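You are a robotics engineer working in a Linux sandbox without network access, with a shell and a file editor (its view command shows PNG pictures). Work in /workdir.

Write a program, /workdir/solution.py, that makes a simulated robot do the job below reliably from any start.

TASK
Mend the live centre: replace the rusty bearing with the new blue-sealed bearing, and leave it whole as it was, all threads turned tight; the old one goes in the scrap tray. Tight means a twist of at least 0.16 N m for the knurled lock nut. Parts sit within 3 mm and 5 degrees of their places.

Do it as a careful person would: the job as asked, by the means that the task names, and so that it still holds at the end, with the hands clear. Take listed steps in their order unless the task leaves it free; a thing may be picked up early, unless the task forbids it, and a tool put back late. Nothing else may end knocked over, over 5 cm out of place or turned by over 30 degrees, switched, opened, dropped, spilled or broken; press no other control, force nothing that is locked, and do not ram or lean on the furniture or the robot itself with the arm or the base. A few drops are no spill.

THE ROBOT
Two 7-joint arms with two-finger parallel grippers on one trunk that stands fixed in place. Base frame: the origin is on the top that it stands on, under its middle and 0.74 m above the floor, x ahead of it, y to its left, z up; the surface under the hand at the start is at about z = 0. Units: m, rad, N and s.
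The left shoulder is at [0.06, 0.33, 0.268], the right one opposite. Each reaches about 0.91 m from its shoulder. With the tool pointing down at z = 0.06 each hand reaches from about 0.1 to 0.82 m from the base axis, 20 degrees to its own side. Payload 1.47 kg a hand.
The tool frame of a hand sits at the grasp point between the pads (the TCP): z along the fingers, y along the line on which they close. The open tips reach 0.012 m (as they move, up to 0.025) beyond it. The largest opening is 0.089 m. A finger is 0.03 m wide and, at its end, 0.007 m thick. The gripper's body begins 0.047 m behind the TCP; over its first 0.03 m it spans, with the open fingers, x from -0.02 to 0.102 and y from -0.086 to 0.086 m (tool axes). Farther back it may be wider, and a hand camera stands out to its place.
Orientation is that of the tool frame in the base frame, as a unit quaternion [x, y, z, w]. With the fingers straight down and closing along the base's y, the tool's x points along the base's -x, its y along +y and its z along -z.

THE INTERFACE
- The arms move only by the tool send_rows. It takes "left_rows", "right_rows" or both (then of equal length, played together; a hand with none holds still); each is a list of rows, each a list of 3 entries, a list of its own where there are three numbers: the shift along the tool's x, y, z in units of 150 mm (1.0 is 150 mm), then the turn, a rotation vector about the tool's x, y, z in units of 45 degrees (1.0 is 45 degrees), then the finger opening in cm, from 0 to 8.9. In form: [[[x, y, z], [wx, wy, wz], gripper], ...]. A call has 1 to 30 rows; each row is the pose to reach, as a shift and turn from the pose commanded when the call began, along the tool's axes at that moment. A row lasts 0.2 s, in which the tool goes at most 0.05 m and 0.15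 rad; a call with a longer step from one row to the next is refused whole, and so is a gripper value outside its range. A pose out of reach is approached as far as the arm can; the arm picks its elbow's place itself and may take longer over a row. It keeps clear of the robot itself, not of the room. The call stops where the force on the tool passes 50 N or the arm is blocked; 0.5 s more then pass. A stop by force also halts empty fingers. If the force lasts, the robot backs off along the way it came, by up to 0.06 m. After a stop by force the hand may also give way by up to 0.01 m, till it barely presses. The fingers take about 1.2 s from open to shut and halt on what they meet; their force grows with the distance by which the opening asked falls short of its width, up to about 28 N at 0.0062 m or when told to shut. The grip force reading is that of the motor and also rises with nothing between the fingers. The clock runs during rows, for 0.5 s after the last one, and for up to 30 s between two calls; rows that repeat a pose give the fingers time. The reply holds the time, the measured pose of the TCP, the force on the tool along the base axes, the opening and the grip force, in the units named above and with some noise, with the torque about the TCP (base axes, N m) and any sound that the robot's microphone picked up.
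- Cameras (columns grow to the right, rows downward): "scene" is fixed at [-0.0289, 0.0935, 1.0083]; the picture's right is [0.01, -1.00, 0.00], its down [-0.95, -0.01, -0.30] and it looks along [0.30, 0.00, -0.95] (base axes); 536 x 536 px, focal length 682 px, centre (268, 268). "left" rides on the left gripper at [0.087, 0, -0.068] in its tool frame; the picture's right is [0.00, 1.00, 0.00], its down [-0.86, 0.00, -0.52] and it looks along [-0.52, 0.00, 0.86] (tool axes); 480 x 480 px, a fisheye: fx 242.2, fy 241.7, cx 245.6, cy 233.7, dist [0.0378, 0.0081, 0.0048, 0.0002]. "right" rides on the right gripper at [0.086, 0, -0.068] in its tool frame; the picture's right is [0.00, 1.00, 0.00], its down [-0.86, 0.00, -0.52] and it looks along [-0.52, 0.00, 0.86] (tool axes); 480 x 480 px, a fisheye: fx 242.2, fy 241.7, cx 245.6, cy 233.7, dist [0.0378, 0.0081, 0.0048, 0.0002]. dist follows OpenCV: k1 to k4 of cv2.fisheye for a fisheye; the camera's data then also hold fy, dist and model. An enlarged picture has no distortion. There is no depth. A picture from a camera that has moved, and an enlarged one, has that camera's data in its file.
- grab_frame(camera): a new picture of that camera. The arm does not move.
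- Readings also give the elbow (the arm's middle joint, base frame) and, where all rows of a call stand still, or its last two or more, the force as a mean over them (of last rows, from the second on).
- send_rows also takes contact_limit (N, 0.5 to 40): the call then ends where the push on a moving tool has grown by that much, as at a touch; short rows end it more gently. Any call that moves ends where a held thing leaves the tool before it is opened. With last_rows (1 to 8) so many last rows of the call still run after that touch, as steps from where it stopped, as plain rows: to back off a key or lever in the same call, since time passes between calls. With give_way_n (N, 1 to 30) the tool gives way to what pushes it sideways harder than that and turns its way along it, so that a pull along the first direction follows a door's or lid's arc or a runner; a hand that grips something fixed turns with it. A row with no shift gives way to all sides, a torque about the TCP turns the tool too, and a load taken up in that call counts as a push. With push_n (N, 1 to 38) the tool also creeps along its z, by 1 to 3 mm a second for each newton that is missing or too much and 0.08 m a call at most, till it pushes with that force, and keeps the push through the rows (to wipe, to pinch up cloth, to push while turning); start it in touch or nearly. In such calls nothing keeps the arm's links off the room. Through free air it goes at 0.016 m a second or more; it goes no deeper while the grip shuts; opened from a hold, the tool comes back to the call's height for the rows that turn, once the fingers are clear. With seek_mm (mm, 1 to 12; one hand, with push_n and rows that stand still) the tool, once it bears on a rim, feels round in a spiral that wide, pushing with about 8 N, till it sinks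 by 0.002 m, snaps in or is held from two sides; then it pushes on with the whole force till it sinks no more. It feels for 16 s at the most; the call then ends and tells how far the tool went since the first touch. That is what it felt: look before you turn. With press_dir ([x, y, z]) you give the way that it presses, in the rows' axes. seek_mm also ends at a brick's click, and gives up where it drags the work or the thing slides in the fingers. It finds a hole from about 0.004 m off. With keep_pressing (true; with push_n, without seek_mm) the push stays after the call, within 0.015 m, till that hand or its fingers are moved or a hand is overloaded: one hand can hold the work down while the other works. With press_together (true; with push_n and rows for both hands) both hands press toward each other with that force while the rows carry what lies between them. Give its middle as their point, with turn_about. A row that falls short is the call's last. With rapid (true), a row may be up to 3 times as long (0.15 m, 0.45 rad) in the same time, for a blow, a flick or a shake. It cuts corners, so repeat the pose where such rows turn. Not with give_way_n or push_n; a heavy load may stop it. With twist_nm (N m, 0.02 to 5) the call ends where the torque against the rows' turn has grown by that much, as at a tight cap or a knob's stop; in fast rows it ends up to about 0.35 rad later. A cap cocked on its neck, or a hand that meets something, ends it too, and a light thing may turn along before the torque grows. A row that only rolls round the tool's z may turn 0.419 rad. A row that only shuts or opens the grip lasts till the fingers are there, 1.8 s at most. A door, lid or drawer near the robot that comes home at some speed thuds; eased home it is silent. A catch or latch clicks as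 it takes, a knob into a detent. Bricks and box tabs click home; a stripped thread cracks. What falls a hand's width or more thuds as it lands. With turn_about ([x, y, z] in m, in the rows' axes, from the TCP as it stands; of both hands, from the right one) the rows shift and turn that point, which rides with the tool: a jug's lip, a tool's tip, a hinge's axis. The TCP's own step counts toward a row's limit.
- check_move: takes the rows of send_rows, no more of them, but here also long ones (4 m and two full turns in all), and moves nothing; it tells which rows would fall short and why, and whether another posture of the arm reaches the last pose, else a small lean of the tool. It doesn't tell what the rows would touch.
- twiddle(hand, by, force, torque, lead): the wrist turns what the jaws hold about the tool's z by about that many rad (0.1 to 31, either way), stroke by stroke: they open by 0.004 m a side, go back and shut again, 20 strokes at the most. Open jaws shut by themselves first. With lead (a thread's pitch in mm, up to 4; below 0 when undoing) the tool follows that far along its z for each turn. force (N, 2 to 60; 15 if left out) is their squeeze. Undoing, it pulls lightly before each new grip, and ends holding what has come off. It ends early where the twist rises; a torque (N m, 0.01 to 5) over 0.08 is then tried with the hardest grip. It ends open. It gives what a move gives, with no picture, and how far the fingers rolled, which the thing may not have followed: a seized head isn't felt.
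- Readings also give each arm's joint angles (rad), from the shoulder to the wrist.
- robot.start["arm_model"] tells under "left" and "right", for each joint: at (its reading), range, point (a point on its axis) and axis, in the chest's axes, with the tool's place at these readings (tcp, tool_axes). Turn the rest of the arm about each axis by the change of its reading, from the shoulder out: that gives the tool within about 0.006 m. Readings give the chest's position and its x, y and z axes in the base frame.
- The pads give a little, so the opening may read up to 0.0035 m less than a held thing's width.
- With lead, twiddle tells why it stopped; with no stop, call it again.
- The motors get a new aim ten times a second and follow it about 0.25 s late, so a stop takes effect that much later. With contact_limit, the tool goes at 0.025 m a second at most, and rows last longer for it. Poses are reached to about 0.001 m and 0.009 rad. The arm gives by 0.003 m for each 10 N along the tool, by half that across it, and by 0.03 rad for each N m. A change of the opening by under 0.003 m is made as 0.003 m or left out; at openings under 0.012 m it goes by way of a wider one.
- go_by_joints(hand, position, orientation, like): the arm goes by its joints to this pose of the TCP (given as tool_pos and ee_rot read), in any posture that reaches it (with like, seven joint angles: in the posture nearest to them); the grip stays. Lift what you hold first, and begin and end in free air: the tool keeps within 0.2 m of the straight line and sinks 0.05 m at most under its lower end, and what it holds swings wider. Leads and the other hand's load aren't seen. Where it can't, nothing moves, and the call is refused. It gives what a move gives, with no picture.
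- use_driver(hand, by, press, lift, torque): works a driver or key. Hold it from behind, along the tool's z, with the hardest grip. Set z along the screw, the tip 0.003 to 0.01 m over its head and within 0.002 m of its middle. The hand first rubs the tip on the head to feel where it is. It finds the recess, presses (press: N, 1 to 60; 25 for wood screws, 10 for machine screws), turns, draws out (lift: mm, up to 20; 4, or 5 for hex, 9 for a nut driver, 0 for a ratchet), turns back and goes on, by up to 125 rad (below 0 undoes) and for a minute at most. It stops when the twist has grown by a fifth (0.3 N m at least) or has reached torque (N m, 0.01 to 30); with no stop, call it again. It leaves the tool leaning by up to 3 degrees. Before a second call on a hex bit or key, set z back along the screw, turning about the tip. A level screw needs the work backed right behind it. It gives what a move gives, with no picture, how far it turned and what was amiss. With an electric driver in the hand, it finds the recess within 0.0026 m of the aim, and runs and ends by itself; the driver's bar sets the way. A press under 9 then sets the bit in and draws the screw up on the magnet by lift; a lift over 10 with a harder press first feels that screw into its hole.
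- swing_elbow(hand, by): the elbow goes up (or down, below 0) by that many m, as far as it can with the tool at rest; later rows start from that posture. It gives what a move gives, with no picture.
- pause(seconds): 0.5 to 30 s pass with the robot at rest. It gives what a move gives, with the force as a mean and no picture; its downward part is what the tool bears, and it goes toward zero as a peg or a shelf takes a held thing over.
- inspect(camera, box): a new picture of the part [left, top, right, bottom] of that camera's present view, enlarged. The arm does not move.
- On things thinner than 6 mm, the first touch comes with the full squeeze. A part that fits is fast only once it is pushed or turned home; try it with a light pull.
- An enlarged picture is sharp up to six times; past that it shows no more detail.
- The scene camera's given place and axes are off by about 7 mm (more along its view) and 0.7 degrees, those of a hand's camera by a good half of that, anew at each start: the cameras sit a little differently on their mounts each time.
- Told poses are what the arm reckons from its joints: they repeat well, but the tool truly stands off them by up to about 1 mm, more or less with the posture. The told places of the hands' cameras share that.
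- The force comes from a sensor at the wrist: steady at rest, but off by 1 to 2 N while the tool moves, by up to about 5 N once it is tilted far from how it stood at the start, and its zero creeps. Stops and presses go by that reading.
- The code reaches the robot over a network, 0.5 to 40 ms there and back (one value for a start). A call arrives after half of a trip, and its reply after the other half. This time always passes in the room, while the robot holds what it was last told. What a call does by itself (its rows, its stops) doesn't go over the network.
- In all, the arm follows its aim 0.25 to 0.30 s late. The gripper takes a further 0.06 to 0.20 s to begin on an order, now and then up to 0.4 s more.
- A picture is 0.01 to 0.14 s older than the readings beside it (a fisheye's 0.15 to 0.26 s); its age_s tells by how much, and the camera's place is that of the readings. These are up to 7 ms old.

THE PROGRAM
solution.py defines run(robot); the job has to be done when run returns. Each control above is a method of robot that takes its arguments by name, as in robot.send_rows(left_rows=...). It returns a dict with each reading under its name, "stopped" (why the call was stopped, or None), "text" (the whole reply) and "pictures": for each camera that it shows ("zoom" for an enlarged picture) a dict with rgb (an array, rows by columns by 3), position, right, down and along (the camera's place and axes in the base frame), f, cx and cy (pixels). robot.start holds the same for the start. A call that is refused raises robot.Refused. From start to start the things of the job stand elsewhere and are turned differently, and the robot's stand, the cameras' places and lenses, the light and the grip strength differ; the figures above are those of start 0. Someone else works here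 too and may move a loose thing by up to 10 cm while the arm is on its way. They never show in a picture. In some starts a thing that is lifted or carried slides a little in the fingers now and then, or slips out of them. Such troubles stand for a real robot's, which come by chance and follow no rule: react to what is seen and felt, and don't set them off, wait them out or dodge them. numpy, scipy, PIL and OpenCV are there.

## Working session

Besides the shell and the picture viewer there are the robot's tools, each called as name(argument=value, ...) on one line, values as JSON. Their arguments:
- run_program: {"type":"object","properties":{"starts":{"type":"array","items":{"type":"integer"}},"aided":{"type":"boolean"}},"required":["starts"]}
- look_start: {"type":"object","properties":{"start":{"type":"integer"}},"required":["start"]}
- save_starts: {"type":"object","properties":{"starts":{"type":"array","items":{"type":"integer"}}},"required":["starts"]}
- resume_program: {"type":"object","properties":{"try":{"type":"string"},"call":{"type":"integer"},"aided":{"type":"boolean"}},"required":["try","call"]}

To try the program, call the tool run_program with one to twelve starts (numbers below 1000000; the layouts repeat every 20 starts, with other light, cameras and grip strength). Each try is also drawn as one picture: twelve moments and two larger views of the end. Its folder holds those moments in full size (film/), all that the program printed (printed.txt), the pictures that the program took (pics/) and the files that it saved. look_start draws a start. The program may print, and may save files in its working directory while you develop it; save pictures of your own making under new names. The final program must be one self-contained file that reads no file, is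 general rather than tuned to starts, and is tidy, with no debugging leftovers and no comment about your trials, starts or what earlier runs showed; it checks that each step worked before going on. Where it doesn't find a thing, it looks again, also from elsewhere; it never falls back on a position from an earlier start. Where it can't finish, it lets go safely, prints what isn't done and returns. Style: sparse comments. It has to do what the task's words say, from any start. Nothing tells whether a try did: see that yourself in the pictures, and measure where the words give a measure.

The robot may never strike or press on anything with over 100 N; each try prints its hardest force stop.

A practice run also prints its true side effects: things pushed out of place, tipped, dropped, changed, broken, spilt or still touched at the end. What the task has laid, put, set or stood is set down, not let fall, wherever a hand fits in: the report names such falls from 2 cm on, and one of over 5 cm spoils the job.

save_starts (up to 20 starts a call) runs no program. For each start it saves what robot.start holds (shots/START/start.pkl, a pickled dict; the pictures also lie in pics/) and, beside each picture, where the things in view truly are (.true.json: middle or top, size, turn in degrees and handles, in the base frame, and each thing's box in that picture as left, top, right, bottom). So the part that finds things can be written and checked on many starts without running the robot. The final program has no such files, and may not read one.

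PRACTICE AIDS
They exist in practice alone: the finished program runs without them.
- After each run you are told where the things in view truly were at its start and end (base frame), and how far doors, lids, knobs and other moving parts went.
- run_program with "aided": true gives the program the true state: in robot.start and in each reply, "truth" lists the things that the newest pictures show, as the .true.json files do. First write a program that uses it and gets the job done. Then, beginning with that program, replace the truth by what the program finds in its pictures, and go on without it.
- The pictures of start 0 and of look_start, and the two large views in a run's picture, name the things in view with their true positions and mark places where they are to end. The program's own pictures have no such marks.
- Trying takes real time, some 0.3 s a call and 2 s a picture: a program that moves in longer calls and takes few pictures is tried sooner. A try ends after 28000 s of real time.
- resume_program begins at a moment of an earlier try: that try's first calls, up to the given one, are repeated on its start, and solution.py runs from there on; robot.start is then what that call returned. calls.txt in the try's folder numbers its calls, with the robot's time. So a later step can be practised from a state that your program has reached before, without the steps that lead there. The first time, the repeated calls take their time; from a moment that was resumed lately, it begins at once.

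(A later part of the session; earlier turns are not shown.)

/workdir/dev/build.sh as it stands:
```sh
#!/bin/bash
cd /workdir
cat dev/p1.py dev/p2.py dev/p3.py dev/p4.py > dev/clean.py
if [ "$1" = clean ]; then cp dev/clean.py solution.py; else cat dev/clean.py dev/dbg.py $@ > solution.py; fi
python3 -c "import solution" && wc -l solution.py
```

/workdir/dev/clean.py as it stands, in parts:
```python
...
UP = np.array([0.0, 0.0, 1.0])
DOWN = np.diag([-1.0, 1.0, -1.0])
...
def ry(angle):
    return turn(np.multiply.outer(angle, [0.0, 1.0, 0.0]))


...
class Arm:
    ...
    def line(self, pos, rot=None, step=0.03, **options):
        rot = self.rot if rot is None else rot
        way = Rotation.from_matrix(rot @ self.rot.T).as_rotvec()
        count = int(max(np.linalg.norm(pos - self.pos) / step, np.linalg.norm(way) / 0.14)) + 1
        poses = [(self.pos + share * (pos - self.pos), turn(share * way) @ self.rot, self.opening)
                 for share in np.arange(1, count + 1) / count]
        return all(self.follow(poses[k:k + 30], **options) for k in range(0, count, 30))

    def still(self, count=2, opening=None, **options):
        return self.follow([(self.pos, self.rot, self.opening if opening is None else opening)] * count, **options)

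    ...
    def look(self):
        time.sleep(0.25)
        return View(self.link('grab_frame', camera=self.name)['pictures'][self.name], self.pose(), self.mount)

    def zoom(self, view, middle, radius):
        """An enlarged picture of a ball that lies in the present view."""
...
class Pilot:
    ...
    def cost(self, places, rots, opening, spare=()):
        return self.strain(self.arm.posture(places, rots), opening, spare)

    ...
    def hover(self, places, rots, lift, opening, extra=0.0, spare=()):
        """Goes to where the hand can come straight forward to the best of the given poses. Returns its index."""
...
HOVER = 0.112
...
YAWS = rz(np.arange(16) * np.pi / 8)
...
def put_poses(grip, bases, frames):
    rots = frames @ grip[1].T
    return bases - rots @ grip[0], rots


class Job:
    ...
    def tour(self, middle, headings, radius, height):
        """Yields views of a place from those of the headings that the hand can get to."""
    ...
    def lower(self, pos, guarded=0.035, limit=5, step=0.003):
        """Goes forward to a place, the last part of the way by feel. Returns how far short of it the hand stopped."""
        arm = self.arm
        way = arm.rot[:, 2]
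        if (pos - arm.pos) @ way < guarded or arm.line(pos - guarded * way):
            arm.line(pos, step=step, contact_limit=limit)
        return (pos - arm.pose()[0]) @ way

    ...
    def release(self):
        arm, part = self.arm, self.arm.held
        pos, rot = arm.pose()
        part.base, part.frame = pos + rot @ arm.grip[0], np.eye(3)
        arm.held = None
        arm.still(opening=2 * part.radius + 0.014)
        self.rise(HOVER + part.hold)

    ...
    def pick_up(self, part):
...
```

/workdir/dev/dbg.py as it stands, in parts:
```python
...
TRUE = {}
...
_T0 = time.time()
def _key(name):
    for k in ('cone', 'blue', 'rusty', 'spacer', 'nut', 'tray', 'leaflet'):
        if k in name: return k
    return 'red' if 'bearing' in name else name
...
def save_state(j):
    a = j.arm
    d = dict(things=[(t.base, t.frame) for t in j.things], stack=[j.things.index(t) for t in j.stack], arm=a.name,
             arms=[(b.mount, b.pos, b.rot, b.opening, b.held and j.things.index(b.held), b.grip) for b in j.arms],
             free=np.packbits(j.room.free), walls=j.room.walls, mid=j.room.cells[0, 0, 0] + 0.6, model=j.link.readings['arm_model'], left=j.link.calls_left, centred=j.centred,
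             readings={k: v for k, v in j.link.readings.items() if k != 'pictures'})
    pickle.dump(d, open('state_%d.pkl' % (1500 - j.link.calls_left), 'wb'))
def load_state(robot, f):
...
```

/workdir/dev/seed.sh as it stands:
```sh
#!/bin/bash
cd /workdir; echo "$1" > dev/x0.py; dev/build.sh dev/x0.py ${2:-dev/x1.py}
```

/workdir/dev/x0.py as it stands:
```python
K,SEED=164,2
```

```bash
cd /workdir; sed -n 160,200p runs/015_start0/printed.txt | cut -c1-200; echo; sed -n 240,305p runs/015_start18/printed.txt | cut -c1-200; echo; sed -n 155,200p runs/015_start5/printed.txt | cut -c1-200
```

```text
      #157 255.9 go_b p=[0.3379, 0.2185, 0.1393] yaw=-180 tilt=0.0 F=[0.5, -0.2, 0.0] Tz=0.010 w=0.0660  
   hover left [0.3379 0.2184 0.1395] strain 0.00 q [ 0.401 -0.468 -0.021  2.758 -0.012  0.852 -2.745]
   spot blue bearing True est [0.3367 0.2196 0.    ] true [0.338, 0.219, 0.006] tilt 0 z [0.0, 0.012] @256 err [-1.3  0.6  0. ]
   pinpoint blue bearing 0.5520833333333334 est [0.3366 0.2192 0.    ] true [0.338, 0.219, 0.006] tilt 0 z [0.0, 0.012] @256 err [-1.4  0.2  0. ]
      #161 257.0 send1 p=[0.3379, 0.2189, 0.1403] yaw=180 tilt=0.0 F=[0.2, -0.2, -0.1] Tz=0.000 w=0.0660  
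      #162 258.2 send3 p=[0.3361, 0.2193, 0.051] yaw=180 tilt=0.3 F=[0.1, 0.0, -0.1] Tz=0.000 w=0.0660  
      #163 260.5 send9 p=[0.3372, 0.219, 0.0277] yaw=180 tilt=0.0 F=[0.2, 0.1, -0.1] Tz=0.000 w=0.0660 {'contact_limit': 5} 
      #164 262.3 send2 p=[0.3368, 0.2189, 0.0279] yaw=180 tilt=0.0 F=[0.0, -0.1, 0.1] Tz=-0.010 w=0.0420  
>> centre blue bearing t=262 #164
      #165 264.4 send5 p=[0.334, 0.2337, 0.0274] yaw=-91 tilt=1.6 F=[2.5, 45.3, 6.0] Tz=-1.460 w=0.0544  
      #166 266.5 send2 p=[0.3282, 0.2336, 0.0285] yaw=-91 tilt=2.5 F=[-11.5, 43.0, 19.1] Tz=-1.310 w=0.0416  
      #167 268.7 send8 p=[0.3372, 0.2192, 0.1399] yaw=-90 tilt=0.4 F=[0.1, 0.2, -0.3] Tz=0.000 w=0.0276  stopped in row 8 (left hand): the held thing left the tool; 
Trying again: the blue bearing has slipped out.
>> recover blue bearing t=269 #167
      #168 270.2 send1 p=[0.3372, 0.2192, 0.1397] yaw=-90 tilt=0.3 F=[0.1, 0.0, -0.4] Tz=0.000 w=0.0656  
      #169 271.0 send1 p=[0.3372, 0.2192, 0.1397] yaw=-90 tilt=0.3 F=[0.2, 0.3, -0.4] Tz=0.000 w=0.0656  
>> pick_up blue bearing t=271 #169
      #170 271.8 send1 p=[0.3372, 0.2192, 0.1397] yaw=-90 tilt=0.3 F=[0.1, 0.1, -0.3] Tz=0.000 w=0.0656  
      #171 274.3 go_b p=[0.3377, 0.219, 0.1398] yaw=180 tilt=0.1 F=[0.2, 0.1, -0.4] Tz=0.000 w=0.0656  
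   hover left [0.3372 0.2192 0.1395] strain 0.00 q [ 0.405 -0.473 -0.026  2.759 -0.014  0.853 -2.754]
   spot blue bearing True est [0.341 0.198 0.   ] true [0.342, 0.197, 0.006] tilt 0 z [0.0, 0.012] @274 err [-1.  1. -0.]
   pinpoint blue bearing 0.6145833333333334 est [0.3412 0.1974 0.    ] true [0.342, 0.197, 0.006] tilt 0 z [0.0, 0.012] @274 err [-0.8  0.4 -0. ]
      #175 275.5 go_b p=[0.3414, 0.197, 0.14] yaw=180 tilt=0.0 F=[0.4, -0.1, -0.4] Tz=0.000 w=0.0656  
   hover left [0.3412 0.1974 0.1395] strain 0.00 q [ 0.433 -0.422  0.009  2.721  0.003  0.841 -2.705]
   spot blue bearing True est [0.3399 0.1974 0.    ] true [0.342, 0.197, 0.006] tilt 0 z [0.0, 0.012] @276 err [-2.1  0.4  0. ]
   pinpoint blue bearing 0.5 est [0.3409 0.1977 0.    ] true [0.342, 0.197, 0.006] tilt 0 z [0.0, 0.012] @276 err [-1.1  0.7  0. ]
      #179 276.6 send1 p=[0.3412, 0.1972, 0.1399] yaw=180 tilt=0.1 F=[0.3, -0.1, -0.5] Tz=0.000 w=0.0656  
      #180 277.8 send3 p=[0.3403, 0.1976, 0.0517] yaw=180 tilt=0.1 F=[-0.1, 0.0, -0.4] Tz=0.010 w=0.0656  
      #181 280.1 send9 p=[0.3413, 0.1979, 0.028] yaw=180 tilt=0.1 F=[0.3, 0.1, -0.3] Tz=0.000 w=0.0656 {'contact_limit': 5} 
      #182 282.3 send2 p=[0.3413, 0.1979, 0.0281] yaw=180 tilt=0.1 F=[0.2, 0.0, 0.3] Tz=-0.010 w=0.0412  
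>> centre blue bearing t=282 #182
      #183 284.2 send5 p=[0.3411, 0.1978, 0.0284] yaw=-90 tilt=0.3 F=[0.5, 1.5, 2.3] Tz=-0.050 w=0.0540  
      #184 286.3 send2 p=[0.3418, 0.1972, 0.0296] yaw=-90 tilt=0.1 F=[-1.4, -1.0, 5.1] Tz=0.010 w=0.0412  
      #185 288.5 send8 p=[0.3409, 0.1981, 0.1395] yaw=-90 tilt=0.1 F=[0.1, -0.1, -1.0] Tz=-0.010 w=0.0412  
>> fit_on blue bearing t=288 #185
      #186 289.7 go_b p=[0.2598, 0.159, 0.1398] yaw=-90 tilt=0.1 F=[0.3, -0.5, -1.0] Tz=0.000 w=0.0412  
   hover left [0.26   0.1592 0.1395] strain 0.00 q [ 0.702 -0.632  0.007  2.861  0.005  0.913 -0.866]
   PEEK  blue bearing true-expected (tool axes, mm) [-0.3 -0.2  2.3] tilt 0 z [0.11, 0.122] @290
      #189 296.5 send30 p=[0.2602, 0.1593, 0.0803] yaw=-90 tilt=0.1 F=[0.1, -0.1, -0.8] Tz=0.000 w=0.0412 {'contact_limit': 8} 
      #190 299.0 send10 p=[0.2602, 0.1589, 0.0654] yaw=-90 tilt=0.1 F=[-0.3, 0.2, 0.5] Tz=0.000 w=0.0412 {'contact_limit': 8} stopped in row 10 (left hand): the force on the tool changed
      #191 300.4 send2 p=[0.2602, 0.1589, 0.0654] yaw=-90 tilt=0.1 F=[0.1, -0.1, -0.2] Tz=0.000 w=0.0556  

   felt spacer 0.2 mm over its seat
>> pick_up red bearing t=361 #228
      #229 362.0 send1 p=[0.2608, 0.1602, 0.1486] yaw=-90 tilt=0.3 F=[-0.2, 0.1, -0.1] Tz=-0.020 w=0.0592  
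      #230 363.4 go_b p=[0.1633, 0.033, 0.1396] yaw=-90 tilt=0.3 F=[-0.2, 0.4, -0.4] Tz=-0.020 w=0.0592  
   hover left [0.1635 0.0333 0.1395] strain 0.00 q [ 1.206 -0.408  0.033  2.712  0.01   0.838 -0.342]
   spot red bearing True est [0.1647 0.0333 0.    ] true [0.164, 0.033, 0.006] tilt 0 z [0.0, 0.011] @363 err [ 0.7  0.3 -0.5]
   pinpoint red bearing 0.90625 est [0.1643 0.0334 0.    ] true [0.164, 0.033, 0.006] tilt 0 z [0.0, 0.011] @363 err [ 0.3  0.4 -0.5]
      #234 364.5 send1 p=[0.1633, 0.0331, 0.1395] yaw=-90 tilt=0.3 F=[0.0, 0.2, -0.3] Tz=-0.020 w=0.0592  
      #235 365.6 send3 p=[0.1647, 0.0332, 0.0505] yaw=-90 tilt=0.1 F=[0.2, 0.2, -0.3] Tz=0.000 w=0.0592  
      #236 367.8 send8 p=[0.1644, 0.0338, 0.0271] yaw=-90 tilt=0.2 F=[0.0, 0.2, -0.1] Tz=0.000 w=0.0592 {'contact_limit': 5} 
      #237 369.6 send2 p=[0.1644, 0.0338, 0.0271] yaw=-90 tilt=0.3 F=[0.0, 0.3, 0.1] Tz=-0.010 w=0.0348  
>> centre red bearing t=370 #237
      #238 371.5 send5 p=[0.1646, 0.0338, 0.0277] yaw=0 tilt=0.1 F=[-0.1, 0.3, -0.1] Tz=-0.010 w=0.0468  
      #239 373.1 send2 p=[0.1647, 0.0334, 0.0277] yaw=0 tilt=0.2 F=[-0.2, 0.3, 0.0] Tz=-0.010 w=0.0348  
      #240 375.2 send8 p=[0.1639, 0.0335, 0.1401] yaw=0 tilt=0.2 F=[-0.1, 0.3, -1.1] Tz=-0.010 w=0.0348  
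>> fit_on red bearing t=375 #240
      #241 376.5 go_b p=[0.261, 0.1606, 0.1392] yaw=23 tilt=0.4 F=[0.1, 0.2, -0.8] Tz=0.000 w=0.0348  
   hover left [0.2612 0.1602 0.1395] strain 0.00 q [ 0.675 -0.637  0.024  2.868  0.021  0.906  1.079]
   PEEK  red bearing true-expected (tool axes, mm) [0.1 0.4 0.2] tilt 0 z [0.112, 0.123] @376
      #244 381.6 send25 p=[0.2609, 0.1599, 0.1024] yaw=22 tilt=0.2 F=[-0.2, 0.2, -0.5] Tz=0.000 w=0.0348 {'contact_limit': 8} stopped in row 22 (left hand): the force on the tool changed
      #245 382.8 send6 p=[0.2608, 0.16, 0.1021] yaw=22 tilt=0.2 F=[-0.4, 0.7, -0.1] Tz=-0.010 w=0.0348 {'contact_limit': 8} stopped in row 3 (left hand): the force on the tool changed 
      #246 384.0 send6 p=[0.2608, 0.16, 0.1021] yaw=22 tilt=0.2 F=[-0.5, 0.6, 0.0] Tz=0.000 w=0.0348 {'contact_limit': 8} stopped in row 3 (left hand): the force on the tool changed 
Trying again: the red bearing does not go down to its seat.
>> recover red bearing t=384 #246
      #247 385.1 send3 p=[0.2609, 0.1601, 0.1395] yaw=22 tilt=0.2 F=[0.0, 0.5, -1.0] Tz=-0.010 w=0.0348  
>> fit_on red bearing t=385 #247
>> park red bearing t=385 #247
      #248 386.4 go_b p=[0.2615, 0.1604, 0.2496] yaw=23 tilt=0.0 F=[0.0, 0.1, -0.9] Tz=-0.010 w=0.0348  
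      #249 387.8 go_b p=[0.1632, 0.033, 0.2496] yaw=22 tilt=0.1 F=[-0.1, 0.0, -0.7] Tz=-0.020 w=0.0348  
      #250 388.9 go_b p=[0.1636, 0.0336, 0.1392] yaw=23 tilt=0.1 F=[-0.3, 0.1, -0.8] Tz=0.000 w=0.0348  
   hover left [0.1638 0.0332 0.1395] strain 0.00 q [ 1.257 -0.408 -0.021  2.712 -0.012  0.836  1.639]
   PEEK  red bearing true-expected (tool axes, mm) [-0.5  0.3  0.2] tilt 2 z [0.111, 0.123] @389
      #253 390.4 send3 p=[0.1638, 0.0331, 0.0535] yaw=22 tilt=0.1 F=[0.1, 0.4, -0.5] Tz=-0.010 w=0.0348  
      #254 393.1 send10 p=[0.1642, 0.033, 0.0275] yaw=22 tilt=0.1 F=[-0.2, 0.1, -0.9] Tz=0.000 w=0.0348 {'contact_limit': 4} stopped in row 10 (left hand): the force on the tool changed
      #255 394.2 send2 p=[0.1642, 0.0329, 0.0275] yaw=22 tilt=0.1 F=[-0.2, 0.1, -0.4] Tz=0.010 w=0.0488  
      #256 396.4 send8 p=[0.1633, 0.0334, 0.1403] yaw=22 tilt=0.2 F=[-0.3, 0.1, -0.4] Tz=-0.010 w=0.0488  
>> pick_up red bearing t=396 #256
      #257 397.5 send1 p=[0.1633, 0.0333, 0.1403] yaw=22 tilt=0.2 F=[-0.3, 0.1, -0.4] Tz=0.000 w=0.0588  
      #258 398.7 go_b p=[0.1637, 0.0332, 0.1398] yaw=0 tilt=0.2 F=[-0.2, 0.3, -0.2] Tz=-0.010 w=0.0588  
   hover left [0.164  0.0329 0.1395] strain 0.00 q [ 1.264 -0.408 -0.028  2.712 -0.016  0.838  1.248]
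   spot red bearing True est [0.1652 0.0329 0.    ] true [0.164, 0.033, 0.006] tilt 0 z [0.0, 0.011] @399 err [ 1.2 -0.1 -0.5]
   pinpoint red bearing 0.8229166666666666 est [0.1649 0.0329 0.    ] true [0.164, 0.033, 0.006] tilt 0 z [0.0, 0.011] @399 err [ 0.9 -0.1 -0.5]
      #262 399.8 send1 p=[0.1638, 0.0331, 0.1399] yaw=0 tilt=0.2 F=[-0.2, 0.2, -0.2] Tz=-0.020 w=0.0588  
      #263 401.0 send3 p=[0.1646, 0.0337, 0.0509] yaw=0 tilt=0.0 F=[-0.1, 0.3, -0.3] Tz=-0.010 w=0.0588  
      #264 403.1 send8 p=[0.1646, 0.0327, 0.0276] yaw=0 tilt=0.2 F=[0.0, 0.1, -0.5] Tz=-0.010 w=0.0588 {'contact_limit': 5} 
      #265 404.9 send2 p=[0.1646, 0.033, 0.0274] yaw=0 tilt=0.2 F=[-0.1, 0.4, -0.1] Tz=-0.020 w=0.0348  
>> centre red bearing t=405 #265
      #266 406.8 send5 p=[0.1648, 0.0331, 0.0273] yaw=90 tilt=0.3 F=[0.1, 0.1, -0.1] Tz=-0.010 w=0.0468  
      #267 408.4 send2 p=[0.1648, 0.033, 0.0273] yaw=90 tilt=0.3 F=[-0.1, 0.1, 0.0] Tz=-0.010 w=0.0348  
      #268 410.6 send8 p=[0.1644, 0.0333, 0.1398] yaw=90 tilt=0.3 F=[0.1, 0.4, -0.5] Tz=-0.010 w=0.0348  
      #269 411.9 go_b p=[0.2612, 0.1606, 0.1391] yaw=113 tilt=0.3 F=[-0.2, 0.2, -0.7] Tz=-0.010 w=0.0348  
   hover left [0.2609 0.16   0.1395] strain 0.00 q [ 0.656 -0.628  0.049  2.862  0.033  0.911  2.644]
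   PEEK  red bearing true-expected (tool axes, mm) [-0.6 -0.5  0.1] tilt 0 z [0.112, 0.123] @412
      #272 417.1 send25 p=[0.2603, 0.16, 0.1021] yaw=113 tilt=0.2 F=[-0.9, 0.2, 0.1] Tz=-0.010 w=0.0348 {'contact_limit': 8} stopped in row 22 (left hand): the force on the tool changed
      #273 418.3 send6 p=[0.2602, 0.1599, 0.1017] yaw=113 tilt=0.3 F=[-0.8, 0.4, -0.6] Tz=0.000 w=0.0348 {'contact_limit': 8} stopped in row 3 (left hand): the force on the tool changed 
      #274 420.1 send6 p=[0.2602, 0.1599, 0.0932] yaw=113 tilt=0.2 F=[-0.9, 0.5, -0.2] Tz=0.000 w=0.0348 {'contact_limit': 8} stopped in row 6 (left hand): the force on the tool changed 
      #275 421.5 send2 p=[0.2613, 0.1597, 0.0933] yaw=113 tilt=0.2 F=[-0.2, 0.3, -0.4] Tz=-0.010 w=0.0488  
      #276 422.8 send4 p=[0.2607, 0.1599, 0.1402] yaw=113 tilt=0.1 F=[0.0, 0.3, -0.1] Tz=-0.010 w=0.0488  
      #277 424.2 send1 p=[0.2607, 0.1599, 0.14] yaw=113 tilt=0.3 F=[-0.1, 0.3, -0.5] Tz=-0.010 w=0.0228  
      #278 425.0 go_b p=[0.2612, 0.1602, 0.1494] yaw=113 tilt=0.1 F=[0.1, 0.3, -0.2] Tz=-0.020 w=0.0228  
   hover left [0.2609 0.16   0.149 ] strain 0.00 q [ 0.658 -0.651  0.047  2.843  0.033  0.951  2.644]
      #280 429.3 send18 p=[0.2609, 0.1596, 0.1021] yaw=113 tilt=0.2 F=[-0.4, 0.0, 0.1] Tz=0.000 w=0.0232 {'contact_limit': 5} stopped in row 18 (left hand): the force on the tool changed
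      #281 430.6 send4 p=[0.2601, 0.1601, 0.1492] yaw=113 tilt=0.1 F=[0.1, 0.1, -0.5] Tz=-0.020 w=0.0228  
   felt red bearing 0.1 mm over its seat
>> pick_up lock nut t=431 #281
      #282 432.0 send1 p=[0.2601, 0.1601, 0.1491] yaw=113 tilt=0.1 F=[0.0, 0.0, -0.6] Tz=-0.010 w=0.0540  

      #153 267.2 send2 p=[0.2172, -0.2882, 0.0364] yaw=179 tilt=17.2 F=[0.3, 0.2, 0.0] Tz=0.010 w=0.0560  
      #154 269.2 send7 p=[0.2474, -0.2796, 0.1358] yaw=180 tilt=17.2 F=[0.2, 0.1, 0.2] Tz=0.000 w=0.0560  
   spot scrap tray True est [ 0.2097 -0.2864  0.    ] true [0.21, -0.29, 0.014] tilt 0 z [0.0, 0.028] @269 err [-0.3  3.6  0. ]
   pinpoint scrap tray 1.0 est [ 0.2097 -0.2899  0.    ] true [0.21, -0.29, 0.014] tilt 0 z [0.0, 0.028] @269 err [-0.3  0.1  0. ]
      #157 270.4 send1 p=[0.2474, -0.2798, 0.1355] yaw=180 tilt=17.3 F=[0.2, 0.1, 0.2] Tz=0.000 w=0.0560  
>> pick_up blue bearing t=270 #157
      #158 271.6 send1 p=[0.2474, -0.2798, 0.1355] yaw=180 tilt=17.3 F=[0.2, 0.1, 0.1] Tz=0.000 w=0.0660  
      #159 274.0 go_b p=[0.067, 0.171, 0.1345] yaw=-135 tilt=23.0 F=[0.3, 0.3, 0.2] Tz=0.010 w=0.0660  
   hover right [0.0676 0.1709 0.1345] strain 0.00 q [ 1.583  0.098  0.045  2.3   -0.604  0.553 -1.806]
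   spot blue bearing True est [0.1025 0.2033 0.    ] true [0.102, 0.205, 0.006] tilt 0 z [0.0, 0.012] @274 err [ 0.5 -1.7  0. ]
   pinpoint blue bearing 0.5833333333333334 est [0.1028 0.2042 0.    ] true [0.102, 0.205, 0.006] tilt 0 z [0.0, 0.012] @274 err [ 0.8 -0.8  0. ]
      #163 275.2 send1 p=[0.0677, 0.1708, 0.1348] yaw=-135 tilt=23.0 F=[0.4, 0.3, 0.1] Tz=0.010 w=0.0660  
      #164 276.4 send3 p=[0.0939, 0.1951, 0.054] yaw=-135 tilt=23.0 F=[0.5, 0.1, 0.3] Tz=0.030 w=0.0660  
      #165 278.7 send9 p=[0.0999, 0.201, 0.0315] yaw=-135 tilt=23.0 F=[0.4, -0.1, 0.2] Tz=0.030 w=0.0660 {'contact_limit': 5} 
      #166 280.3 send2 p=[0.0998, 0.2013, 0.0316] yaw=-135 tilt=23.0 F=[0.3, -0.3, 0.5] Tz=0.020 w=0.0413  
      #167 282.5 send8 p=[0.069, 0.1703, 0.1347] yaw=-135 tilt=23.0 F=[0.5, 0.0, -0.8] Tz=0.030 w=0.0413  
>> fit_on blue bearing t=282 #167
>> park blue bearing t=282 #167
      #168 284.2 go_b p=[0.1835, -0.1012, 0.135] yaw=158 tilt=22.8 F=[0.7, 0.0, -0.5] Tz=0.000 w=0.0413  
   hover right [ 0.1832 -0.1008  0.1345] strain 0.00 q [ 1.337 -0.572  0.031  2.862 -0.457  0.979 -1.108]
   PEEK  blue bearing true-expected (tool axes, mm) [-124.9 -318.4  130.1] tilt 0 z [0.007, 0.068] @284
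      #171 285.7 send3 p=[0.2142, -0.1135, 0.0558] yaw=157 tilt=22.9 F=[0.7, -0.1, -0.2] Tz=0.000 w=0.0413  
      #172 288.6 send11 p=[0.2235, -0.1175, 0.0317] yaw=157 tilt=22.9 F=[0.4, -0.2, 0.6] Tz=-0.010 w=0.0413 {'contact_limit': 4} stopped in row 11 (right hand): the force on the tool change
      #173 290.0 send2 p=[0.2236, -0.1174, 0.0316] yaw=157 tilt=22.9 F=[0.6, 0.0, 0.4] Tz=-0.010 w=0.0555  
      #174 292.2 send8 p=[0.1847, -0.1007, 0.1309] yaw=157 tilt=22.9 F=[0.7, -0.1, 0.0] Tz=-0.010 w=0.0555  
>> pick_up blue bearing t=292 #174
      #175 293.4 send1 p=[0.1852, -0.1015, 0.1306] yaw=157 tilt=22.9 F=[0.6, 0.0, 0.1] Tz=-0.010 w=0.0655  
      #176 296.9 go_b p=[0.2274, -0.1194, 0.1393] yaw=-22 tilt=0.2 F=[0.5, 0.3, 0.1] Tz=0.000 w=0.0655  
   hover right [ 0.2272 -0.119   0.1395] strain 0.00 q [ 0.86  -0.6    0.04   2.845  0.03   0.899  1.265]
   spot blue bearing True est [ 0.228  -0.1198  0.    ] true [0.22, -0.46, 0.038] tilt 0 z [0.007, 0.068] @297 err [  8.  340.2 -32. ]
   pinpoint blue bearing 0.5208333333333334 est [ 0.2275 -0.1191  0.    ] true [0.22, -0.46, 0.038] tilt 0 z [0.007, 0.068] @297 err [  7.5 340.9 -32. ]
      #180 298.0 send1 p=[0.2273, -0.1194, 0.1393] yaw=-22 tilt=0.2 F=[0.4, 0.2, 0.2] Tz=0.000 w=0.0655  
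      #181 299.2 send3 p=[0.2278, -0.119, 0.0516] yaw=-22 tilt=0.3 F=[0.2, -0.1, -0.2] Tz=0.010 w=0.0655  
      #182 301.6 send9 p=[0.2275, -0.1194, 0.0279] yaw=-22 tilt=0.2 F=[0.8, 0.2, 0.2] Tz=0.010 w=0.0655 {'contact_limit': 5} 
      #183 303.2 send2 p=[0.2276, -0.1193, 0.028] yaw=-23 tilt=0.2 F=[0.6, 0.0, 0.5] Tz=0.000 w=0.0413  
>> centre blue bearing t=303 #183
      #184 305.2 send5 p=[0.2274, -0.1191, 0.0278] yaw=68 tilt=0.1 F=[0.6, 0.2, 0.2] Tz=0.000 w=0.0535  
      #185 306.8 send2 p=[0.2274, -0.1191, 0.0278] yaw=68 tilt=0.1 F=[0.6, 0.2, 0.3] Tz=0.010 w=0.0413  
      #186 308.9 send8 p=[0.2274, -0.1189, 0.1394] yaw=68 tilt=0.2 F=[0.6, 0.1, -0.5] Tz=0.000 w=0.0413  
      #187 311.0 go_b p=[0.2108, 0.0095, 0.1401] yaw=90 tilt=0.2 F=[0.3, 0.0, -0.3] Tz=0.010 w=0.0413  
   hover right [0.2102 0.01   0.1395] strain 0.00 q [ 1.131 -0.199  0.019  2.527  0.01   0.815 -0.424]
   PEEK  blue bearing true-expected (tool axes, mm) [ 0.6 -0.7  0.6] tilt 0 z [0.112, 0.124] @311
      #190 317.9 send30 p=[0.2103, 0.0098, 0.0809] yaw=90 tilt=0.4 F=[-1.3, 2.0, 0.3] Tz=0.010 w=0.0413 {'contact_limit': 8} 
      #191 320.8 send10 p=[0.2106, 0.0098, 0.0636] yaw=90 tilt=0.2 F=[-0.1, 0.5, 1.1] Tz=0.010 w=0.0413 {'contact_limit': 8} stopped in row 10 (right hand): the force on the tool change
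      #192 323.0 send2 p=[0.2106, 0.0098, 0.0635] yaw=90 tilt=0.2 F=[0.6, 0.0, 0.6] Tz=0.020 w=0.0555  
      #193 324.7 send6 p=[0.2102, 0.0098, 0.1395] yaw=90 tilt=0.3 F=[0.5, 0.1, 0.3] Tz=0.000 w=0.0555  
```

```bash
cd /workdir; grep -h -B3 -A1 "left the tool" runs/0*/printed.txt | cut -c1-200 | head -120
```

```text
shut t=304.2 [0.2603, 0.1595, 0.0876] [-0.11 -0.11  0.  ] F [-0.2, -2.2, 1.4] T [0.03, -0.09, -0.01] w 0.0299 g 27.9 None
lift t=305.5 [0.2604, 0.1596, 0.0876] [-0.23 -0.11  0.  ] F [0.0, -3.6, 0.3] T [0.01, -0.09, -0.01] w 0.0299 g 27.8 None
lift t=308.7 [0.2596, 0.1611, 0.1395] [ 0.23  0.34 -0.11] F [-0.5, -0.5, -0.4] T [0.07, -0.09, -0.02] w 0.0299 g 28.2 None
set t=20356.4 [0.2601, 0.2702, 0.0803] [0.11 0.   0.  ] F [-5.1, 0.3, -2.6] T [-0.16, -0.79, -0.13] w 0.0 g 22.3 stopped in row 1 (left hand): the held thing left the tool; the commanded pose is now t
     T blue-sealed bearing [0.392, 0.158, 0.006] -57.0 0 [0.0, 0.012]
--
>> park spacer t=231 #117
      #118 232.2 go_b p=[0.2586, 0.1607, 0.1701] yaw=-45 tilt=0.1 F=[0.1, -0.1, -0.8] Tz=0.000 w=0.0300  
      #119 234.6 go_b p=[0.4294, -0.0616, 0.1695] yaw=-135 tilt=0.2 F=[0.0, -0.2, -0.6] Tz=0.000 w=0.0300  
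      #120 235.8 go_b p=[0.4298, -0.0618, 0.1414] yaw=-135 tilt=0.1 F=[0.1, 0.1, -0.2] Tz=-0.010 w=0.0000  stopped (left hand): the held thing left the tool; the comma
      SOUND heard: thud
--
      #263 438.3 send8 p=[0.259, 0.161, 0.1135] yaw=45 tilt=0.2 F=[0.3, -0.2, -0.4] Tz=0.000 w=0.0412  
      #264 441.2 send7 p=[0.2591, 0.1607, 0.1145] yaw=-98 tilt=0.0 F=[-1.7, 0.8, 4.0] Tz=0.020 w=0.0000 {'twist_nm': 0.12} 
      #265 444.4 send8 p=[0.2588, 0.1612, 0.1136] yaw=45 tilt=0.2 F=[0.3, -0.1, -0.7] Tz=-0.010 w=0.0420  
      #266 446.9 send7 p=[0.2592, 0.1604, 0.1145] yaw=12 tilt=0.2 F=[-0.2, -0.7, 0.4] Tz=-0.020 w=0.0000 {'twist_nm': 0.12} stopped in row 4 (left hand): the held thing left the tool; 
      #267 450.7 send16 p=[0.2594, 0.1605, 0.1145] yaw=-5 tilt=0.1 F=[0.1, -0.3, -0.4] Tz=-0.010 w=0.0000 {'twist_nm': 0.1} 
--
>> centre red bearing t=357 #216
      #217 358.7 send5 p=[0.2442, 0.7576, 0.0277] yaw=-180 tilt=0.2 F=[0.1, -0.1, -0.1] Tz=0.010 w=0.0467  
      #218 360.1 send2 p=[0.2446, 0.7574, 0.0278] yaw=-180 tilt=0.2 F=[0.3, -0.2, 0.1] Tz=0.010 w=0.0348  
      #219 361.6 send8 p=[0.2442, 0.7572, 0.1052] yaw=-180 tilt=0.3 F=[0.5, -0.2, -0.4] Tz=0.010 w=0.0000  stopped in row 6 (left hand): the held thing left the tool; 
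Trying again: the red bearing has slipped out.
--
>> centre blue bearing t=262 #164
      #165 264.4 send5 p=[0.334, 0.2337, 0.0274] yaw=-91 tilt=1.6 F=[2.5, 45.3, 6.0] Tz=-1.460 w=0.0544  
      #166 266.5 send2 p=[0.3282, 0.2336, 0.0285] yaw=-91 tilt=2.5 F=[-11.5, 43.0, 19.1] Tz=-1.310 w=0.0416  
      #167 268.7 send8 p=[0.3372, 0.2192, 0.1399] yaw=-90 tilt=0.4 F=[0.1, 0.2, -0.3] Tz=0.000 w=0.0276  stopped in row 8 (left hand): the held thing left the tool; 
Trying again: the blue bearing has slipped out.
--
   hover right [0.26  0.16  0.162] strain 0.00 q [ 1.136  0.264  0.051  1.904 -0.014  0.976 -2.731]
      #29 42.3 send27 p=[0.2603, 0.16, 0.0818] yaw=-135 tilt=0.3 F=[0.1, 0.3, 0.0] Tz=0.000 w=0.0679 {'contact_limit': 5} 
      #30 44.4 send2 p=[0.2605, 0.1601, 0.0821] yaw=-135 tilt=0.1 F=[0.3, 0.1, 0.3] Tz=0.000 w=0.0521  
      #31 47.1 send17 p=[0.26, 0.1598, 0.1329] yaw=-135 tilt=0.3 F=[0.1, -1.3, 2.0] Tz=-0.010 w=0.0247  stopped in row 11 (right hand): the held thing left the tool
Trying again: the cone head has slipped out.
--
      #109 197.2 send1 p=[0.1418, -0.0563, 0.1171] yaw=-158 tilt=0.2 F=[-0.2, -0.2, -0.2] Tz=0.000 w=0.0508  
      #110 199.4 send8 p=[0.142, -0.0556, 0.0937] yaw=-158 tilt=0.0 F=[0.0, -0.2, 0.1] Tz=0.000 w=0.0508 {'contact_limit': 5} 
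      #111 200.8 send2 p=[0.142, -0.0556, 0.0938] yaw=-158 tilt=0.1 F=[0.0, -0.1, 0.8] Tz=0.000 w=0.0348  
      #112 203.4 send10 p=[0.1423, -0.0555, 0.1398] yaw=-158 tilt=0.0 F=[0.3, 0.1, -0.1] Tz=-0.010 w=0.0024  stopped in row 10 (right hand): the held thing left the tool
Trying again: the red bearing has slipped out.
```

```bash
cd /workdir; grep -h "DROP\|END" runs/013_start8/printed.txt runs/014_start8/printed.txt | cut -c1-420; ls runs/014_start8 | head -50; ls runs/014_start8/pics | tail -30; grep -n "seek" dev/p4_old.py dev/scratch_005.py | head
```

```text
DROP blue bearing d 0.117 h 0.185 v -0.02 from [0.1726 0.021  0.2123] {'name': 'blue-sealed bearing', 'centre': [0.165, 0.038, 0.006], 'size': [0.042, 0.042, 0.012], 'yaw': -157.0, 'tilt': 0, 'foot_top_z': [0.0, 0.012], 'clock': 285.8}
DROP spacer d 0.043 h 0.159 v -0.04 from [ 0.2165 -0.0473  0.1884] {'name': 'brass spacer', 'centre': [0.209, -0.007, 0.009], 'size': [0.03, 0.03, 0.018], 'yaw': -67.0, 'tilt': 0, 'foot_top_z': [0.0, 0.018], 'clock': 304.4}
DROP red bearing d 0.134 h 0.147 v 0.00 from [0.1935 0.0433 0.175 ] {'name': 'red-sealed bearing', 'centre': [0.224, 0.07, 0.006], 'size': [0.035, 0.035, 0.011], 'yaw': -60.0, 'tilt': 0, 'foot_top_z': [0.0, 0.011], 'clock': 322.2}
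DROP lock nut d 0.000 h 0.155 v 0.00 from [ 0.211  -0.09    0.1822] {'name': 'knurled lock nut', 'centre': [0.21, -0.09, 0.094], 'size': [0.03, 0.03, 0.013], 'yaw': 63.0, 'tilt': 0, 'foot_top_z': [0.088, 0.101], 'clock': 339.8}
DROP cone head d 0.116 h 0.197 v -0.00 from [0.2443 0.0212 0.2474] {'name': 'cone head', 'centre': [0.244, 0.022, 0.044], 'size': [0.052, 0.052, 0.089], 'yaw': -67.0, 'tilt': 0, 'foot_top_z': [0.0, 0.089], 'clock': 361.8}
END {'name': 'blue-sealed bearing', 'centre': [0.165, 0.038, 0.006], 'size': [0.042, 0.042, 0.012], 'yaw': -157.0, 'tilt': 0, 'foot_top_z': [0.0, 0.012], 'clock': 410.8}
END {'name': 'brass spacer', 'centre': [0.209, -0.007, 0.009], 'size': [0.03, 0.03, 0.018], 'yaw': -67.0, 'tilt': 0, 'foot_top_z': [0.0, 0.018], 'clock': 410.8}
END {'name': 'red-sealed bearing', 'centre': [0.224, 0.07, 0.006], 'size': [0.035, 0.035, 0.011], 'yaw': -60.0, 'tilt': 0, 'foot_top_z': [0.0, 0.011], 'clock': 410.8}
END {'name': 'knurled lock nut', 'centre': [0.21, -0.09, 0.094], 'size': [0.03, 0.03, 0.013], 'yaw': 63.0, 'tilt': 0, 'foot_top_z': [0.088, 0.101], 'clock': 410.8}
END {'name': 'cone head', 'centre': [0.244, 0.022, 0.044], 'size': [0.052, 0.052, 0.089], 'yaw': -67.0, 'tilt': 0, 'foot_top_z': [0.0, 0.089], 'clock': 410.8}
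DROP lock nut d 0.059 h 0.176 v -0.04 from [ 0.1752 -0.0432  0.2036] {'name': 'knurled lock nut', 'centre': [0.06, -0.169, 0.007], 'size': [0.03, 0.03, 0.013], 'yaw': 64.0, 'tilt': 0, 'foot_top_z': [0.0, 0.013], 'clock': 293.2}
DROP red bearing d 0.013 h 0.125 v 0.02 from [ 0.2092 -0.0768  0.1527] {'name': 'red-sealed bearing', 'centre': [0.263, -0.309, 0.006], 'size': [0.035, 0.035, 0.011], 'yaw': 161.0, 'tilt': 180, 'foot_top_z': [0.0, 0.011], 'clock': 313.2}
DROP blue bearing d 0.050 h 0.197 v 0.04 from [ 0.1946 -0.0425  0.2246] {'name': 'blue-sealed bearing', 'centre': [0.215, 0.043, 0.006], 'size': [0.042, 0.042, 0.012], 'yaw': 141.0, 'tilt': 0, 'foot_top_z': [0.0, 0.012], 'clock': 329.7}
DROP spacer d 0.039 h 0.190 v 0.02 from [ 0.2161 -0.0509  0.2194] {'name': 'brass spacer', 'centre': [0.136, 0.348, 0.015], 'size': [0.03, 0.03, 0.018], 'yaw': 14.0, 'tilt': 90, 'foot_top_z': [-0.006, 0.035], 'clock': 346.9}
DROP cone head d 0.169 h 0.121 v -0.02 from [0.2596 0.0723 0.1714] {'name': 'cone head', 'centre': [0.266, 0.098, 0.044], 'size': [0.052, 0.052, 0.089], 'yaw': -67.0, 'tilt': 0, 'foot_top_z': [0.0, 0.089], 'clock': 367.9}
END {'name': 'blue-sealed bearing', 'centre': [0.215, 0.043, 0.006], 'size': [0.042, 0.042, 0.012], 'yaw': 141.0, 'tilt': 0, 'foot_top_z': [0.0, 0.012], 'clock': 416.6}
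END {'name': 'brass spacer', 'centre': [0.136, 0.347, 0.015], 'size': [0.03, 0.03, 0.018], 'yaw': 14.0, 'tilt': 90, 'foot_top_z': [-0.006, 0.036], 'clock': 416.6}
END {'name': 'red-sealed bearing', 'centre': [0.263, -0.309, 0.006], 'size': [0.035, 0.035, 0.011], 'yaw': 161.0, 'tilt': 180, 'foot_top_z': [0.0, 0.011], 'clock': 416.6}
END {'name': 'knurled lock nut', 'centre': [0.06, -0.169, 0.007], 'size': [0.03, 0.03, 0.013], 'yaw': 64.0, 'tilt': 0, 'foot_top_z': [0.0, 0.013], 'clock': 416.6}
END {'name': 'cone head', 'centre': [0.266, 0.098, 0.044], 'size': [0.052, 0.052, 0.089], 'yaw': -67.0, 'tilt': 0, 'foot_top_z': [0.0, 0.089], 'clock': 416.6}
calls.txt
film
film.png
pics
printed.txt
shot_245.pkl
shot_247.pkl
shot_249.pkl
shot_251.pkl
shot_253.pkl
shot_255.pkl
shot_256.pkl
shot_258.pkl
shot_259.pkl
shot_261.pkl
shot_262.pkl
shot_266.pkl
shot_267.pkl
shot_269.pkl
shot_270.pkl
shot_274.pkl
shot_275.pkl
shot_277.pkl
shot_278.pkl
shot_280.pkl
shot_281.pkl
solution.py
298_zoom.json
298_zoom.png
301_right.json
301_right.png
302_zoom.json
302_zoom.png
306_right.json
306_right.png
307_zoom.json
307_zoom.png
311_right.json
311_right.png
312_zoom.json
312_zoom.png
314_right.json
314_right.png
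315_zoom.json
315_zoom.png
319_right.json
319_right.png
320_zoom.json
320_zoom.png
323_right.json
323_right.png
324_zoom.json
324_zoom.png
326_right.json
326_right.png
327_zoom.json
327_zoom.png
```

```bash
cd /workdir; cat > dev/x2.py <<'EOF'
def run(robot):
    global VERBOSE, SAVE
    VERBOSE = 0
    j = load_state(robot, '/workdir/runs/012_start8/state_%d.pkl' % K)
    arm = j.arm
    rng = np.random.default_rng(SEED)
    parts = [j.blue, j.spacer, j.red, j.nut, j.cone]
    print('PLATE', j.plate.base, j.plate.frame, j.tray.base, [p.base for p in parts])
    for part, mode in zip(parts, MODES):
        if mode == '-': continue
        try:
            j.centre = lambda part: None
            j.pick_up(part)
            home = part.base.copy()
            if mode == 'lie':
                frames = YAWS @ arm.grip[1].T @ np.eye(3)
                rots = YAWS @ DOWN @ ry(np.array(-1.35)); 
                if rots[0][2, 0] < 0: rots = YAWS @ DOWN @ ry(np.array(1.35))
                places = np.tile(home + 0.062 * UP, (len(rots), 1)) - 0.02 * rots[:, :, 2] * [1, 1, 0]
                best = j.pilot.hover(places + 0.08 * UP, rots, 0.0, 0.07, j.pilot.cost(places, rots, 0.07) + rng.uniform(0, 1, len(rots)))
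                arm.line(places[best], step=0.004, contact_limit=6)
                arm.held = None
                arm.still(3, 0.085)
                arm.line(arm.pos + 0.12 * UP)
            else:
                side = rng.choice([-1, 1])
                at = {'lean': j.plate.base + j.plate.frame @ [rng.uniform(-0.04, 0.04), side * (0.0415 + 0.005), 0.017],
                      'plate': j.plate.base + j.plate.frame @ [side * 0.041, rng.uniform(-0.02, 0.02), 0.016],
                      'tray': j.tray.base + j.tray.frame @ [side * 0.043, rng.uniform(-0.02, 0.02), 0.035]}[mode]
                places, rots = put_poses(arm.grip, at, YAWS)
                best = j.pilot.hover(places, rots, HOVER, 2 * part.radius + 0.014)
                j.lower(places[best])
                j.release()
            arm.still(5)
            arm.look()
            print('DROP', part.name, mode, TRUE[_key(part.name)])
            part.base = np.array(TRUE[_key(part.name)]['centre']) * [1, 1, 0]
        except (Mishap, Trouble) as e:
            print('FAIL', e)
    arm.still(1, 0.06)
    SAVE = 1
    for v in j.tour(j.plate.base, np.arange(6) * np.pi / 3, 0.1, 0.3): pass
    SAVE = 0
    for part in parts + [j.rusty]:
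        c = np.array(TRUE[_key(part.name)]['centre'])
        for k, v in enumerate(j.tour(c * [1, 1, 0], rng.uniform(0, 6.3) + np.arange(3) * np.pi * 2 / 3, 0.0, 0.16)):
            z = arm.zoom(v, c, 0.07 if part is j.cone else 0.05)
            pickle.dump(dict(wide=v.picture, zoom=z.picture, pose=v.tool, mount=arm.mount, truth=TRUE[_key(part.name)], things=[(t.base, t.frame) for t in j.things], part=j.things.index(part)),
                        open('close_%d_%d.pkl' % (j.things.index(part), k), 'wb'))
    for part in parts: print('END', TRUE[_key(part.name)])
    save_state(j)
EOF
sed -i "s/def _key(name):/def _key(name):\n    if 'valve' in name: return name/" dev/dbg.py
dev/seed.sh "K,SEED,MODES=164,1,'lie lie lean lie lie'.split()" dev/x2.py
```

```text
1210 solution.py
```

resume_program(try="012_start8", call=164, aided=true)

```text
start 8: the program ran to its end; ended at 459 s after 169 calls; force stops 0; side effects: none; picture: runs/016_start8/film.png
truly, at the start (base frame, m): blue-sealed bearing middle [0.163, 0.048, 0.006], turned -150.0 degrees; cone head middle [0.21, -0.09, 0.076], turned -90.0 degrees; centre scrap top [0.21, -0.39, 0.004], turned -90.0 degrees; leaflet middle [0.475, -0.079, 0.133], turned -106.0 degrees; blue valve middle [0.22, -0.56, 0.038], turned -90.0 degrees; red valve middle [0.22, -0.62, 0.038], turned -90.0 degrees; leaflet middle [0.489, -0.78, 0.133], turned -90.0 degrees; valve block middle [0.22, -0.62, 0.008], turned -90.0 degrees; yellow valve middle [0.22, -0.68, 0.038], turned -90.0 degrees; scrap tray middle [0.21, -0.39, 0.014], turned -90.0 degrees
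truly, at the end (base frame, m): blue-sealed bearing middle [0.14, 0.031, 0.006], turned 18.0 degrees; brass spacer middle [0.189, 0.165, 0.009], turned -114.0 degrees; red-sealed bearing middle [0.26, -0.068, 0.015], turned -53.0 degrees; cone head middle [0.284, 0.09, 0.044], turned -64.0 degrees; knurled lock nut middle [0.043, 0.13, 0.007], turned 6.0 degrees; rusty bearing middle [0.213, -0.392, 0.01], turned 90.0 degrees; centre scrap top [0.21, -0.39, 0.004], turned -90.0 degrees; scrap tray middle [0.21, -0.39, 0.014], turned -90.0 degrees; blue valve middle [0.22, -0.56, 0.038], turned -90.0 degrees; red valve middle [0.22, -0.62, 0.038], turned -90.0 degrees; valve block middle [0.22, -0.62, 0.008], turned -90.0 degrees; yellow valve middle [0.22, -0.68, 0.038], turned -90.0 degrees; leaflet middle [0.475, -0.079, 0.133], turned -106.0 degrees
ck nut True est [0.0588 0.1088 0.    ] true [0.059, 0.109, 0.007] tilt 0 z [0.0, 0.013] @354 err [-0.2 -0.2 -0.5]
   pinpoint lock nut 0.716614261750252 est [0.0596 0.1088 0.    ] true [0.059, 0.109, 0.007] tilt 0 z [0.0, 0.013] @354 err [ 0.6 -0.2 -0.5]
      REFUSED go_by_joints it found no way there; nothing moved
      REFUSED go_by_joints it found no way there; nothing moved
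      REFUSED go_by_joints it found no way there; nothing moved
      REFUSED go_by_joints it found no way there; nothing moved
      REFUSED go_by_joints it found no way there; nothing moved
      REFUSED go_by_joints it found no way there; nothing moved
      REFUSED go_by_joints it found no way there; nothing moved
      REFUSED go_by_joints it found no way there; nothing moved
      REFUSED go_by_joints it found no way there; nothing moved
      REFUSED go_by_joints it found no way there; nothing moved
      REFUSED go_by_joints it found no way there; nothing moved
FAIL the hand cannot get there
>> pick_up cone head t=367 #236
      SOUND heard: thud
   hover right [0.2838 0.0857 0.162 ] strain 0.00 q [ 1.038  0.086  0.04   2.14  -0.005  0.918  0.688]
   PEEK  lock nut true-expected (tool axes, mm) [-205.4 -133.9  133.6] tilt 180 z [0.0, 0.013] @370
   spot cone head True est [0.2838 0.0857 0.    ] true [0.283, 0.086, 0.044] tilt 0 z [0.0, 0.089] @370 err [ 0.8 -0.3  0.5]
   pinpoint cone head 0.8549290248325893 est [0.2845 0.0858 0.    ] true [0.283, 0.086, 0.044] tilt 0 z [0.0, 0.089] @370 err [ 1.5 -0.2  0.5]
FAIL the lock nut has slipped out
      REFUSED go_by_joints it found no way there; nothing moved
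      REFUSED go_by_joints it found no way there; nothing moved
END {'name': 'blue-sealed bearing', 'centre': [0.14, 0.031, 0.006], 'size': [0.042, 0.042, 0.012], 'yaw': 18.0, 'tilt': 0, 'foot_top_z': [0.0, 0.012], 'clock': 458.6}
END {'name': 'brass spacer', 'centre': [0.189, 0.165, 0.009], 'size': [0.03, 0.03, 0.018], 'yaw': -114.0, 'tilt': 0, 'foot_top_z': [0.0, 0.018], 'clock': 458.6}
END {'name': 'red-sealed bearing', 'centre': [0.26, -0.068, 0.015], 'size': [0.035, 0.035, 0.011], 'yaw': -53.0, 'tilt': 38, 'foot_top_z': [-0.005, 0.034], 'clock': 458.6}
END {'name': 'knurled lock nut', 'centre': [0.043, 0.13, 0.007], 'size': [0.03, 0.03, 0.013], 'yaw': 6.0, 'tilt': 180, 'foot_top_z': [0.0, 0.013], 'clock': 458.6}
END {'name': 'cone head', 'centre': [0.284, 0.09, 0.044], 'size': [0.052, 0.052, 0.089], 'yaw': -64.0, 'tilt': 0, 'foot_top_z': [0.0, 0.089], 'clock': 458.6}
```

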